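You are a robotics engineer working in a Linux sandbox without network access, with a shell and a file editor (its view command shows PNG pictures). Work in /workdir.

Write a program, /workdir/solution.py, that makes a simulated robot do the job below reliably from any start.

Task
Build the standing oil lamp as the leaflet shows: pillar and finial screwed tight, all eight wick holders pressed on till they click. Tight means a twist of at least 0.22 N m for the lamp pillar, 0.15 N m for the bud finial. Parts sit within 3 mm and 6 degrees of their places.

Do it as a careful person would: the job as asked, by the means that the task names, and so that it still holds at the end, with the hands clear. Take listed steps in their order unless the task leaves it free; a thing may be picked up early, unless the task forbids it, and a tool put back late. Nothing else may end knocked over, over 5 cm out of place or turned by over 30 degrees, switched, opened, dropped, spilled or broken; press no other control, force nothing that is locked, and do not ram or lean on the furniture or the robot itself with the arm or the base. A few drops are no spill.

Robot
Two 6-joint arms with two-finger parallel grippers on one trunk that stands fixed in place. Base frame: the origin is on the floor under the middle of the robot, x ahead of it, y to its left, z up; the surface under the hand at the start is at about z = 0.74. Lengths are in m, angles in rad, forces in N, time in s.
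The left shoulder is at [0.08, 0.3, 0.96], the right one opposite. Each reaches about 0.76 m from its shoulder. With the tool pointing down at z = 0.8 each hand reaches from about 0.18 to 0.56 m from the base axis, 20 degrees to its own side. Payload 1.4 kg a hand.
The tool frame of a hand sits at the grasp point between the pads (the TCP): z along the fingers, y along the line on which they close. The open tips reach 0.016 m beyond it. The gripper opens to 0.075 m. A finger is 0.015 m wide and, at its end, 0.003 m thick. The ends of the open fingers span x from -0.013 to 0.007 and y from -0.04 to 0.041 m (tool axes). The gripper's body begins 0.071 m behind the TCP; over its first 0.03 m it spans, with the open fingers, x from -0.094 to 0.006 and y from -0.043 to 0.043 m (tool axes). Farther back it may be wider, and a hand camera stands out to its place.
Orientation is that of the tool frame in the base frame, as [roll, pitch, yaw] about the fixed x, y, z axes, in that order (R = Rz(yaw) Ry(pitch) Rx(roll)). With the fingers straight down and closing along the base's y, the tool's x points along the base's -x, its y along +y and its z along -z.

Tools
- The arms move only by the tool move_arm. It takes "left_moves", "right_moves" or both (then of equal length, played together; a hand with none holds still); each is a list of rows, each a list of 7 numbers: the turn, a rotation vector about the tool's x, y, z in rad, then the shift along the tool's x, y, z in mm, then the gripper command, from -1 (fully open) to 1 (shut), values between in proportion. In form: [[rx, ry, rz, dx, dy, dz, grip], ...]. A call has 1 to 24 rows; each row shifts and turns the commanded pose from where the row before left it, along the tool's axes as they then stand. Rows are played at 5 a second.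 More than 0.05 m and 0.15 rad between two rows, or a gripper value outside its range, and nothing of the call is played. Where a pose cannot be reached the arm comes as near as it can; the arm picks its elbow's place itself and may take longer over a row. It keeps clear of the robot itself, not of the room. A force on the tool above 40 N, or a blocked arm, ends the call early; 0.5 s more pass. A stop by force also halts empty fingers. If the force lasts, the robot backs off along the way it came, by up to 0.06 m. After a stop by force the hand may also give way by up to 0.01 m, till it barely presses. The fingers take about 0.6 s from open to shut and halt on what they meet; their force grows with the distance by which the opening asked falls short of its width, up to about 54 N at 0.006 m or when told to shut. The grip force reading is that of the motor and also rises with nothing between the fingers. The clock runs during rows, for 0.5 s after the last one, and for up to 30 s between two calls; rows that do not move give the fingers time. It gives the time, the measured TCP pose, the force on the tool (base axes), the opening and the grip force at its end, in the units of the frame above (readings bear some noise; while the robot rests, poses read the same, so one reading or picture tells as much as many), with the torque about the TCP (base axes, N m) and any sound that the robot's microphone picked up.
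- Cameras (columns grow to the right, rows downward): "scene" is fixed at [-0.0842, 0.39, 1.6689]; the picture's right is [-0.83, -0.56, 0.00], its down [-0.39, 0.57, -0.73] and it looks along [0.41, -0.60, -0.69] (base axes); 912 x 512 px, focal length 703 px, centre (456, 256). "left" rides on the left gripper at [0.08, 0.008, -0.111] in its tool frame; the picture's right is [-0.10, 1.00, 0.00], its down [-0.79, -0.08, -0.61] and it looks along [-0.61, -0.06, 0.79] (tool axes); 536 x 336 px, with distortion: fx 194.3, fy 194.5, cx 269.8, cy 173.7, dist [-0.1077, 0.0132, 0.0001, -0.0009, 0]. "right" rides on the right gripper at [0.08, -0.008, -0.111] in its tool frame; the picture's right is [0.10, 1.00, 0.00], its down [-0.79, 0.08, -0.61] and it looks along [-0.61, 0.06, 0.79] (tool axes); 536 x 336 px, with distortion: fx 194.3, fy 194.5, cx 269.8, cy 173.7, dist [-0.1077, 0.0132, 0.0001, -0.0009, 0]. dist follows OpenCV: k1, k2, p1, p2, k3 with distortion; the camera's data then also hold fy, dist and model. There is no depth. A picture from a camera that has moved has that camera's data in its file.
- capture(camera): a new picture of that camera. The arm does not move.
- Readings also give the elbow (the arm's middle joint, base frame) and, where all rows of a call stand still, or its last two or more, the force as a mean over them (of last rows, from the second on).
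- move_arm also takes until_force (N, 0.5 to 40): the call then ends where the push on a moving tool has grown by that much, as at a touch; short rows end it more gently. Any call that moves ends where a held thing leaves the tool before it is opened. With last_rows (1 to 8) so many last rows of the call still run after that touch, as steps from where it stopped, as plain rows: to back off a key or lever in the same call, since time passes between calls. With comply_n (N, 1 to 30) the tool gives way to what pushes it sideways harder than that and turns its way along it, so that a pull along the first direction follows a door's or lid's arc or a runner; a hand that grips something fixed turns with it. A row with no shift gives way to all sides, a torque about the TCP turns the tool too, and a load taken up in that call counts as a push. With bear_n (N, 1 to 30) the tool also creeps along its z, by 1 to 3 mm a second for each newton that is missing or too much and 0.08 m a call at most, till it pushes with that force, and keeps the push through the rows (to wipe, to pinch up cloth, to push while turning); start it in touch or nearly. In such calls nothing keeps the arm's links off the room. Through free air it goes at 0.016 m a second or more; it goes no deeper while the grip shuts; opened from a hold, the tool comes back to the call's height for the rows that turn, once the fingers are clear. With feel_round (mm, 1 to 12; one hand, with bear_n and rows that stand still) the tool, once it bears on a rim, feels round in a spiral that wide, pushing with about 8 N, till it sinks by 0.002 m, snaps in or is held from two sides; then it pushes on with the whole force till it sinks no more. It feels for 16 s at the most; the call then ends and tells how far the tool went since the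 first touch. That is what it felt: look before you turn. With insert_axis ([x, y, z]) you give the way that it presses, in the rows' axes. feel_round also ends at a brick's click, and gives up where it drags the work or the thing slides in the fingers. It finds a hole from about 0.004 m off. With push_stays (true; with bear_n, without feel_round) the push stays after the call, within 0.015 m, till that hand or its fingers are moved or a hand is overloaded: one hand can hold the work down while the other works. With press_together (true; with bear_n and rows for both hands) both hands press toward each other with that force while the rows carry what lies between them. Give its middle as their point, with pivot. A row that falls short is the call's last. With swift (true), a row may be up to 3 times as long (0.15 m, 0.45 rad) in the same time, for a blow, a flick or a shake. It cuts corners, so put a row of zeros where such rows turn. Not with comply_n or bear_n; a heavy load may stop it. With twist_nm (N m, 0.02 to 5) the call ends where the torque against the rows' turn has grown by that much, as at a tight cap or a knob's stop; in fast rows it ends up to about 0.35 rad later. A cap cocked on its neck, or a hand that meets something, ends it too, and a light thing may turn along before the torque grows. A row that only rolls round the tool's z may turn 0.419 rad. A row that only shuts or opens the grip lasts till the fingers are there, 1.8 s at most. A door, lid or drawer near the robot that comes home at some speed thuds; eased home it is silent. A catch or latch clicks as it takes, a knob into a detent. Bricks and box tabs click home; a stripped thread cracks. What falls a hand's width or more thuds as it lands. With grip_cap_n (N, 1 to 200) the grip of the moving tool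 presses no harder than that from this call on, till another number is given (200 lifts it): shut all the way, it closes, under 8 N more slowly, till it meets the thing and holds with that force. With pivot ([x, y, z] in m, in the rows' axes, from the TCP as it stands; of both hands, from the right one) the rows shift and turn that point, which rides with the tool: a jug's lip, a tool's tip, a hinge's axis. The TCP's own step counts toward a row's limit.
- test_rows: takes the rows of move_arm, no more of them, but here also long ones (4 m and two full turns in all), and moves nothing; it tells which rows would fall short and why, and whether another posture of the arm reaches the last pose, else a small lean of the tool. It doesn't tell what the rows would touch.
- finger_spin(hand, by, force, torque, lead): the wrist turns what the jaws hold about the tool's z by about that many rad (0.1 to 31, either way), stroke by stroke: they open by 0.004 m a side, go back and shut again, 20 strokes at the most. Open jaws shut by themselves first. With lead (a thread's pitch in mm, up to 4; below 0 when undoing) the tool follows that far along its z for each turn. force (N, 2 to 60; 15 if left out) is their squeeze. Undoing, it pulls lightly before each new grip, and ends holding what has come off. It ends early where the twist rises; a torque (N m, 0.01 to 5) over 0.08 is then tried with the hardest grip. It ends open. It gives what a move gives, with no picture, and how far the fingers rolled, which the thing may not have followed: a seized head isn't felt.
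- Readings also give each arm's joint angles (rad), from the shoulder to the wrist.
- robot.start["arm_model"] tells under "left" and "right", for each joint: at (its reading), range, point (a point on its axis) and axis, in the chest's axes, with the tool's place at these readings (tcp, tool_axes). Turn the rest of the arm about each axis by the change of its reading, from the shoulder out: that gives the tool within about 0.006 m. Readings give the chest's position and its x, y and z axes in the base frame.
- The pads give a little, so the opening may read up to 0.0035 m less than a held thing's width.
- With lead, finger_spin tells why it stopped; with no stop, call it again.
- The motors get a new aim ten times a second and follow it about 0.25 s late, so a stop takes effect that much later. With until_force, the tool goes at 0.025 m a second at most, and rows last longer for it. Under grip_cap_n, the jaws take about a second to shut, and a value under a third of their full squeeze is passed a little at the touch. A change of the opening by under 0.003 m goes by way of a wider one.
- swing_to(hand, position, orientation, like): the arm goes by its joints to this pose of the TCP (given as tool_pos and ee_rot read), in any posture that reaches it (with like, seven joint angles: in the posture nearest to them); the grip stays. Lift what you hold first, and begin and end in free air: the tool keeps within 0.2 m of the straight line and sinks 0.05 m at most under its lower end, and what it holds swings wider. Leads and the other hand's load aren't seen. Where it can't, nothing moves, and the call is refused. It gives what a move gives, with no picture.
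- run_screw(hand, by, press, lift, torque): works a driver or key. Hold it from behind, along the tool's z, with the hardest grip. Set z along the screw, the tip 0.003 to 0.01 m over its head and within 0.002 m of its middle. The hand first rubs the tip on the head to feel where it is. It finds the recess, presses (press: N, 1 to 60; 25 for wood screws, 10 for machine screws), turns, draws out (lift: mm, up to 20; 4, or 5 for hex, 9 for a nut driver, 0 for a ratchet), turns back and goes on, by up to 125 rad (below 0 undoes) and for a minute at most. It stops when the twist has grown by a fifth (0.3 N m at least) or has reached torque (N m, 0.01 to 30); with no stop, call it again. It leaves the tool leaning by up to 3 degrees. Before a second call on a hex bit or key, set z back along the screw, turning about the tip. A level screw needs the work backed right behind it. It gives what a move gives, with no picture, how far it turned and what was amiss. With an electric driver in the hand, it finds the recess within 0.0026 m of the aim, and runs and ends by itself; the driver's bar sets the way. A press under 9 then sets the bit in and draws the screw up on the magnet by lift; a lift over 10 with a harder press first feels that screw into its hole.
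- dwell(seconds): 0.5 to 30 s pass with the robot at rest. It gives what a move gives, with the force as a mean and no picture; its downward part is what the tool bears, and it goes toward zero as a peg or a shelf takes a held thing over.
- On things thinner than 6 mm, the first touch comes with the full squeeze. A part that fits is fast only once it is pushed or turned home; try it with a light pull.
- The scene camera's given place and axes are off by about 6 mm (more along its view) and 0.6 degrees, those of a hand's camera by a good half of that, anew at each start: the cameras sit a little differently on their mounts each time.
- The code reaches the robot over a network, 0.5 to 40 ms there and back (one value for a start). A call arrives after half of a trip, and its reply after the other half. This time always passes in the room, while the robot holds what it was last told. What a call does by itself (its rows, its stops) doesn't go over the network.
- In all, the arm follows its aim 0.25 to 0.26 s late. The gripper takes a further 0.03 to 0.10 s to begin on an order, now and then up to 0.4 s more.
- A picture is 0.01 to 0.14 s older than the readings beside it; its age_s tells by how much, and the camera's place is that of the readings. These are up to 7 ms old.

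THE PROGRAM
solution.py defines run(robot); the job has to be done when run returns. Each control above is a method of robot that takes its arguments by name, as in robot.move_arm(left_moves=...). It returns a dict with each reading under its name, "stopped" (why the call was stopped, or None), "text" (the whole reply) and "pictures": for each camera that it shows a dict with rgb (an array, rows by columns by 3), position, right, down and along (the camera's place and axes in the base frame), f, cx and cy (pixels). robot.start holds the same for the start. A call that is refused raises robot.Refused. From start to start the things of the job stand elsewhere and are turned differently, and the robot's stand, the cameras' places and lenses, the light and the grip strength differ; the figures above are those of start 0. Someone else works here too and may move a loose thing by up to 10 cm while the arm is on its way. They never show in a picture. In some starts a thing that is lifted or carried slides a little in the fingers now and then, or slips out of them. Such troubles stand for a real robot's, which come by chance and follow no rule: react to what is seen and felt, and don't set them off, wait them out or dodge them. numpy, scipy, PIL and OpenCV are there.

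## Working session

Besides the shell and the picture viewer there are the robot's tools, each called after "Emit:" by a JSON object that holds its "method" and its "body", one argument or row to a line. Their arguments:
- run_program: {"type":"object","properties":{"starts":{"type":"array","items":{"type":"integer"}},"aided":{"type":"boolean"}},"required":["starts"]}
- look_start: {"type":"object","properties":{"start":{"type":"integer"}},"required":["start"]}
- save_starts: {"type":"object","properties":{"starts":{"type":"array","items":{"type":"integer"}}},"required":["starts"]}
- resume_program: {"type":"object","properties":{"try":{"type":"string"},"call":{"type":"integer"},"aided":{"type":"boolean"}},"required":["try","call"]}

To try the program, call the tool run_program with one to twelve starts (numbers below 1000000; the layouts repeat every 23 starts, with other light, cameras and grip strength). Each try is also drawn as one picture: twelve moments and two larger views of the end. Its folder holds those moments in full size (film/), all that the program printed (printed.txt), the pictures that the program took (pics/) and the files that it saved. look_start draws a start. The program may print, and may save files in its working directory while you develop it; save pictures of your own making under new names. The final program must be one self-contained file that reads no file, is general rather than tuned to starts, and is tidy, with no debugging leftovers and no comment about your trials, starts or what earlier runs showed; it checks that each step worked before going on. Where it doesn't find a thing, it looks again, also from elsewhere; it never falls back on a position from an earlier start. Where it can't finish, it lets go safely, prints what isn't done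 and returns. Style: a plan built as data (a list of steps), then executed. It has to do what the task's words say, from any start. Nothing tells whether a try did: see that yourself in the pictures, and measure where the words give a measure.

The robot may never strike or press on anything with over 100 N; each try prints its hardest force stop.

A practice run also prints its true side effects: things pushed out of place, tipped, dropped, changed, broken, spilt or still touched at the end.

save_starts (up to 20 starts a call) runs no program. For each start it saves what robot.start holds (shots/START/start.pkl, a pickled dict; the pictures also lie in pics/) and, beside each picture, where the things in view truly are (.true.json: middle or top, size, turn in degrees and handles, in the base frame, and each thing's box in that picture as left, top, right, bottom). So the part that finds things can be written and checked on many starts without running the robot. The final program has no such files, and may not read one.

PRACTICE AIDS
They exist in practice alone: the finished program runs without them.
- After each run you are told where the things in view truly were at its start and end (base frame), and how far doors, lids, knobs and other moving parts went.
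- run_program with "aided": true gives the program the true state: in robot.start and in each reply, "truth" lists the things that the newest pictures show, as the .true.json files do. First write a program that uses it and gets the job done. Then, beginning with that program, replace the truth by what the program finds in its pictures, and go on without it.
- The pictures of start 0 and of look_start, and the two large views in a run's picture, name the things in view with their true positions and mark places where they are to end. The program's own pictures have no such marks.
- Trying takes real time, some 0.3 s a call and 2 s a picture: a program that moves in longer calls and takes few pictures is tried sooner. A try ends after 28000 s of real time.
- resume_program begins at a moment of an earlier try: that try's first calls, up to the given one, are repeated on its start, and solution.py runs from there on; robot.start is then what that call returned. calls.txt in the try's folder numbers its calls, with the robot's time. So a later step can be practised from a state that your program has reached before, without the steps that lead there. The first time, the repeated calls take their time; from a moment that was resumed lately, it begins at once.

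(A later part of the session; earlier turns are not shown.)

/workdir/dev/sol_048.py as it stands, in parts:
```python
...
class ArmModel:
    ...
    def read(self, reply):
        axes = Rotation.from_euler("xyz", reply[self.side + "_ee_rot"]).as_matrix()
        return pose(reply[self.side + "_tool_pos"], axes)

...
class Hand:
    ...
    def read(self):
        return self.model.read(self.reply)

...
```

```bash
cd /workdir && cp dev/sol_048.py solution.py && cmp dev/sol_048.py solution.py && echo same && wc -l solution.py && python3 -c "import ast;ast.parse(open('solution.py').read());print('parses')" && grep -nE "open\(|truth|pickle|imwrite|\.save\(|np\.load|import " solution.py | head -30; ls runs | tail -25
```

```text
same
2228 solution.py
parses
8:import contextlib
9:import cv2
10:import numpy as np
11:from scipy import ndimage
12:from scipy.linalg import block_diag
13:from scipy.optimize import linear_sum_assignment
14:from scipy.sparse.csgraph import dijkstra
15:from scipy.spatial import ConvexHull
16:from scipy.spatial.transform import Rotation
045_start241
046_start241
047_start242
047_start244
047_start246
047_start247
047_start251
047_start252
048_start922
048_start923
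048_start924
048_start925
048_start926
048_start927
048_start928
048_start929
048_start930
048_start931
049_start925
049_start928
049_start951
050_start925
050_start928
050_start951
050_start974
```

```bash
cd /workdir && ls runs/049_start925 runs/048_start928 && for d in runs/049_start9* runs/050_start9*; do echo "== $d"; head -c 400 $d/calls.txt; echo; grep -il "aided" $d/* 2>/dev/null; done; for d in runs/048_start9*; do echo "== $d"; tail -n 4 $d/printed.txt; done; grep -nE "#" solution.py | grep -iE "trial|start [0-9]|run [0-9]|earlier|debug|todo" | head
```

```text
runs/048_start928:
calls.txt
film
film.png
pics
printed.txt
solution.py

runs/049_start925:
calls.txt
film
film.png
pics
printed.txt
solution.py
== runs/049_start925
1 2.4 s move_arm
2 5.1 s move_arm
3 9.5 s move_arm
4 10.2 s move_arm
5 10.3 s capture
6 13.1 s move_arm
7 13.8 s move_arm
8 13.8 s capture
9 16.4 s move_arm
10 17.1 s move_arm
11 17.8 s move_arm
12 17.8 s capture
13 21.0 s move_arm
14 21.7 s move_arm
15 21.8 s capture
16 24.3 s move_arm
17 25.1 s move_arm
18 25.1 s capture
19 27.4 s move_arm
20 28.2 s move_arm
21 28.2 s capture
22 31.4 s move_arm

== runs/049_start928
1 2.8 s move_arm
2 5.5 s move_arm
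3 9.8 s move_arm
4 10.6 s move_arm
5 10.6 s capture
6 13.3 s move_arm
7 14.0 s move_arm
8 14.0 s capture
9 16.6 s move_arm
10 17.3 s move_arm
11 18.0 s move_arm
12 18.0 s capture
13 21.2 s move_arm
14 21.9 s move_arm
15 21.9 s capture
16 24.4 s move_arm
17 25.1 s move_arm
18 25.2 s capture
19 27.5 s move_arm
20 28.2 s move_arm
21 28.2 s capture
22 31.4 s move_arm

== runs/049_start951
1 2.8 s move_arm
2 5.5 s move_arm
3 9.8 s move_arm
4 10.6 s move_arm
5 10.6 s capture
6 13.3 s move_arm
7 14.0 s move_arm
8 14.1 s capture
9 16.6 s move_arm
10 17.3 s move_arm
11 17.3 s capture
12 20.5 s move_arm
13 21.2 s move_arm
14 21.9 s move_arm
15 21.9 s capture
16 24.5 s move_arm
17 25.2 s move_arm
18 25.2 s capture
19 27.5 s move_arm
20 28.2 s move_arm
21 28.2 s capture
22 31.4 s move_arm

== runs/050_start925
1 2.4 s move_arm
2 5.2 s move_arm
3 9.5 s move_arm
4 10.2 s move_arm
5 10.3 s capture
6 13.0 s move_arm
7 13.8 s move_arm
8 13.8 s capture
9 16.4 s move_arm
10 17.1 s move_arm
11 17.1 s capture
12 20.3 s move_arm
13 21.0 s move_arm
14 21.0 s capture
15 23.6 s move_arm
16 24.3 s move_arm
17 24.4 s capture
18 26.7 s move_arm
19 27.5 s move_arm
20 27.5 s capture
21 30.7 s move_arm
22 31.4 s move_arm

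== runs/050_start928
1 2.8 s move_arm
2 5.5 s move_arm
3 9.9 s move_arm
4 10.6 s move_arm
5 10.6 s capture
6 13.3 s move_arm
7 14.1 s move_arm
8 14.1 s capture
9 16.6 s move_arm
10 17.4 s move_arm
11 17.4 s capture
12 20.5 s move_arm
13 21.2 s move_arm
14 21.2 s capture
15 23.8 s move_arm
16 24.5 s move_arm
17 24.5 s capture
18 27.0 s move_arm
19 27.7 s move_arm
20 28.4 s move_arm
21 28.4 s capture
22 31.6 s move_arm

== runs/050_start951
1 2.8 s move_arm
2 5.5 s move_arm
3 9.9 s move_arm
4 10.6 s move_arm
5 10.6 s capture
6 13.4 s move_arm
7 14.1 s move_arm
8 14.1 s capture
9 16.6 s move_arm
10 17.4 s move_arm
11 17.4 s capture
12 20.5 s move_arm
13 21.2 s move_arm
14 21.2 s capture
15 23.8 s move_arm
16 24.5 s move_arm
17 24.5 s capture
18 26.9 s move_arm
19 27.6 s move_arm
20 27.6 s capture
21 30.8 s move_arm
22 31.5 s move_arm

== runs/050_start974
1 2.4 s move_arm
2 5.1 s move_arm
3 9.4 s move_arm
4 10.2 s move_arm
5 10.2 s capture
6 12.9 s move_arm
7 13.6 s move_arm
8 14.3 s move_arm
9 14.3 s capture
10 16.9 s move_arm
11 17.6 s move_arm
12 17.6 s capture
13 20.7 s move_arm
14 21.4 s move_arm
15 22.1 s move_arm
16 22.1 s capture
17 24.7 s move_arm
18 25.4 s move_arm
19 25.4 s capture
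20 27.7 s move_arm
21 28.4 s move_arm
22 28.4 s capture

== runs/048_start922
Trouble in the step 'screw the finial tight': the finial slipped out of the fingers
The lamp is built.
== runs/048_start923
The lamp is built.
== runs/048_start924
Trouble in the step 'slide the knop on': the knop is not where it was
The lamp is built.
== runs/048_start925
Trouble in the step 'slide the ribbed ring on': the ribbed ring slipped out of the fingers
Trouble in the step 'screw the finial tight': the finial slipped out of the fingers
The lamp is built.
== runs/048_start926
The lamp is built.
== runs/048_start927
Trouble in the step 'slide the knop on': the fingers did not close on the part
Trouble in the step 'screw the pillar tight': stopped in row 3 (left hand): the force on the tool passed its limit at 40 N (the readings are from after the stop); the commanded pose is now the measured one
The lamp is built.
== runs/048_start928
Trouble in the step 'press holder 3 on the three-beaked dish': the fingers met something
Trouble in the step 'press holder 3 on the three-beaked dish': the fingers met something
Trouble in the step 'press holder 3 on the three-beaked dish': the wick holder is not where it was
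Not done: press holder 3 on the three-beaked dish; bring the beaks in line; screw the finial tight; take the hands away
== runs/048_start929
The lamp is built.
== runs/048_start930
The lamp is built.
== runs/048_start931
Trouble in the step 'slide the knop on': the knop is not where it was
Trouble in the step 'slide the five-beaked dish on': the five-beaked dish does not go on
Trouble in the step 'press holder 1 on the five-beaked dish': the wick holder does not go on
The lamp is built.
```

View /workdir/runs/048_start931/film.png

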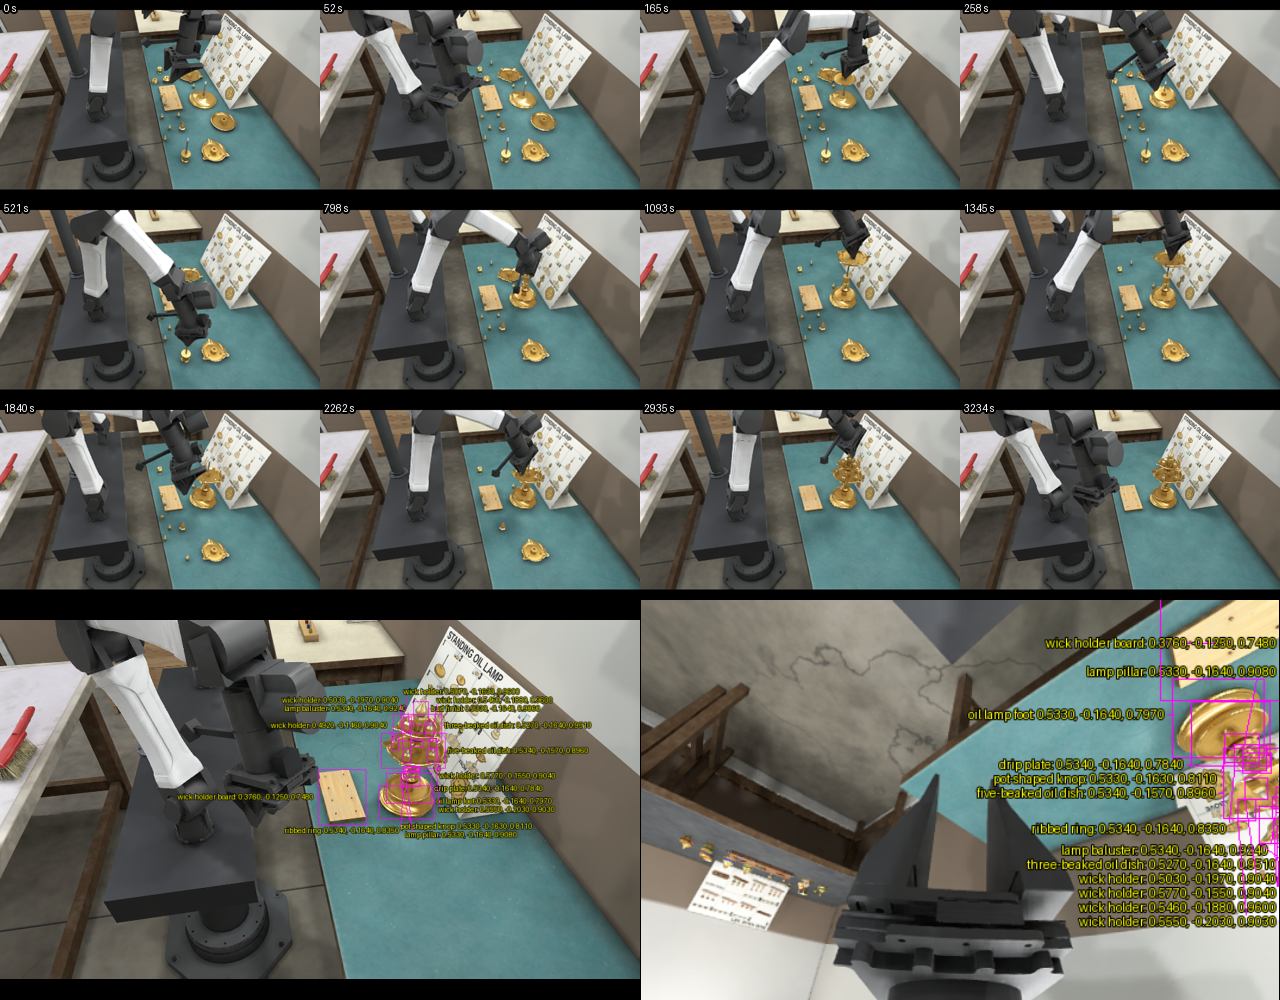

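View /workdir/runs/048_start928/film.png

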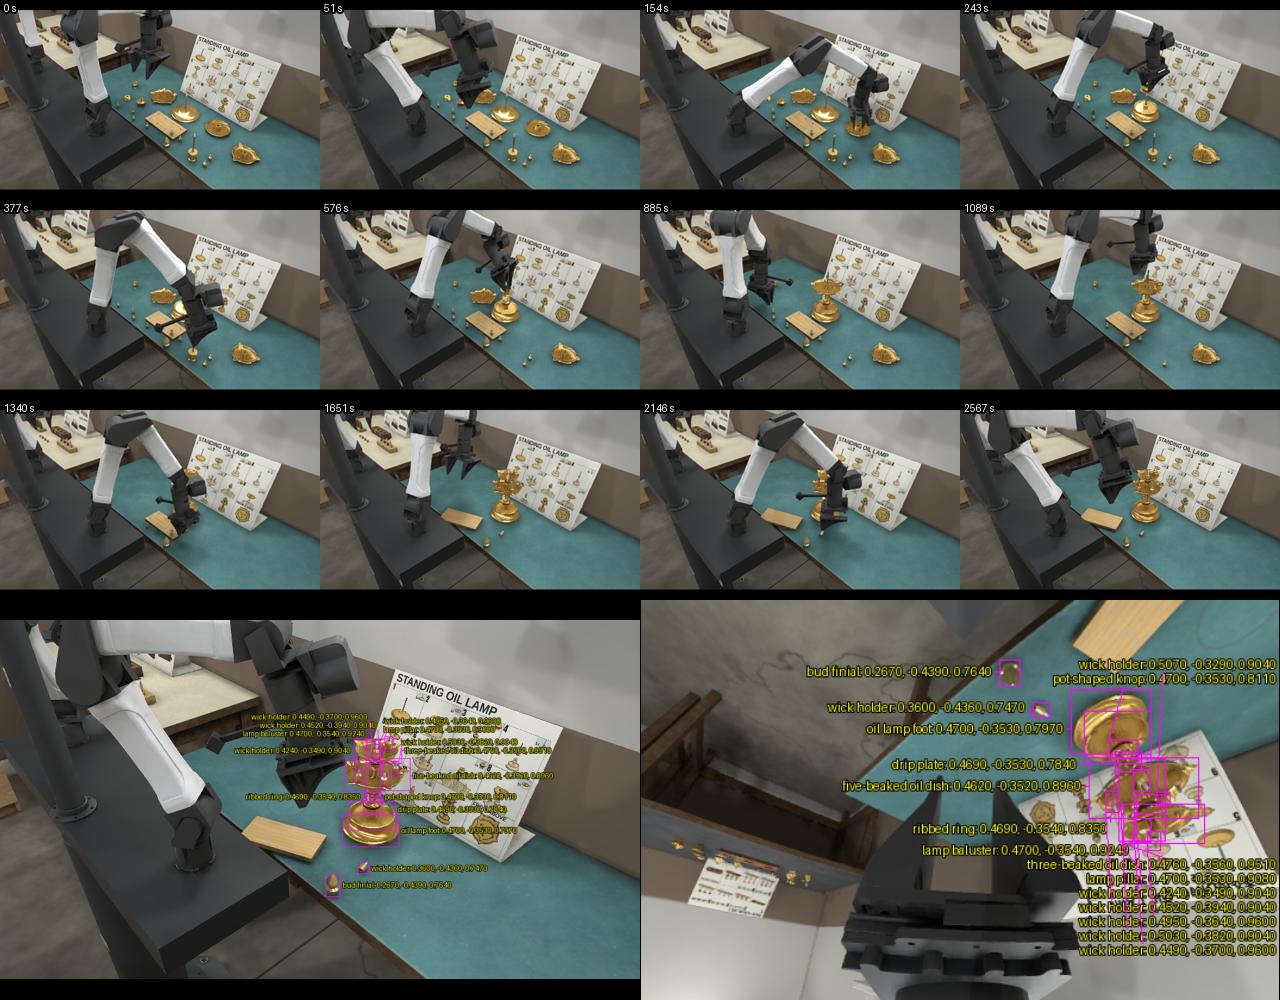

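```bash
cd /workdir && cmp runs/048_start931/solution.py solution.py && echo "final == batch 048"; for d in runs/049_start928 runs/050_start928; do echo "== $d"; wc -l $d/solution.py; grep -n "truth" $d/solution.py | head -5; head -c 900 $d/printed.txt; echo; done
```

```text
final == batch 048
== runs/049_start928
27 runs/049_start928/solution.py
[ 314.  -417.3  752. ] cost 2.355099716191566 [-21.2  12.5 146.6  -1.6 101.2  25.2]
plain [ 314.6 -417.2  752.3] miss [-0.2  0.7  0.4 -1.6 -1.   0.2] [-1.4, -0.4, 1.3] covered 1555 None t 150.8
  back 0.1417109622953161 False
plain [ 314.4 -417.5  752.4] miss [-0.1  0.6 -0.3 -1.7  0.5  0.3] [-1.6, -0.3, 3.4] covered 3132 None t 176.0
  back 0.5315837073635032 False
Traceback (most recent call last):
  File "solution.py", line 17, in run
    b.grip(hand,tool,g.width); miss=hand.miss(tool)/np.repeat((DEG,MM),3); f=hand.reply['right_wrist_force']
    ~~~~~~^^^^^^^^^^^^^^^^^^^
  File "/workdir/src/i_build.py", line 96, in grip
    hand.shut(width)
    ~~~~~~~~~^^^^^^^
== runs/050_start928
20 runs/050_start928/solution.py
board [ 342. -352.  740.]
q [-17.1  25.6 125.4  29.2  90.3 -52.5]
follows False 125 408
picked
the wick holder came down on something
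17 1 [(array([ 285.2, -182.2,  746.9]), np.False_), (array([ 293.2, -607.3,  740. ]), np.True_), (array([ 274. , -309.3,  740. ]), np.True_), (array([ 320. , -460.5,  740. ]), np.True_), (array([ 330. , -602.8,  740. ]), np.True_), (array([ 263.5, -226.5,  740. ]), np.True_), (array([323.1,  42.5, 746.9]), np.False_), (array([242.9, -35.3, 746.9]), np.False_)] board now 
```

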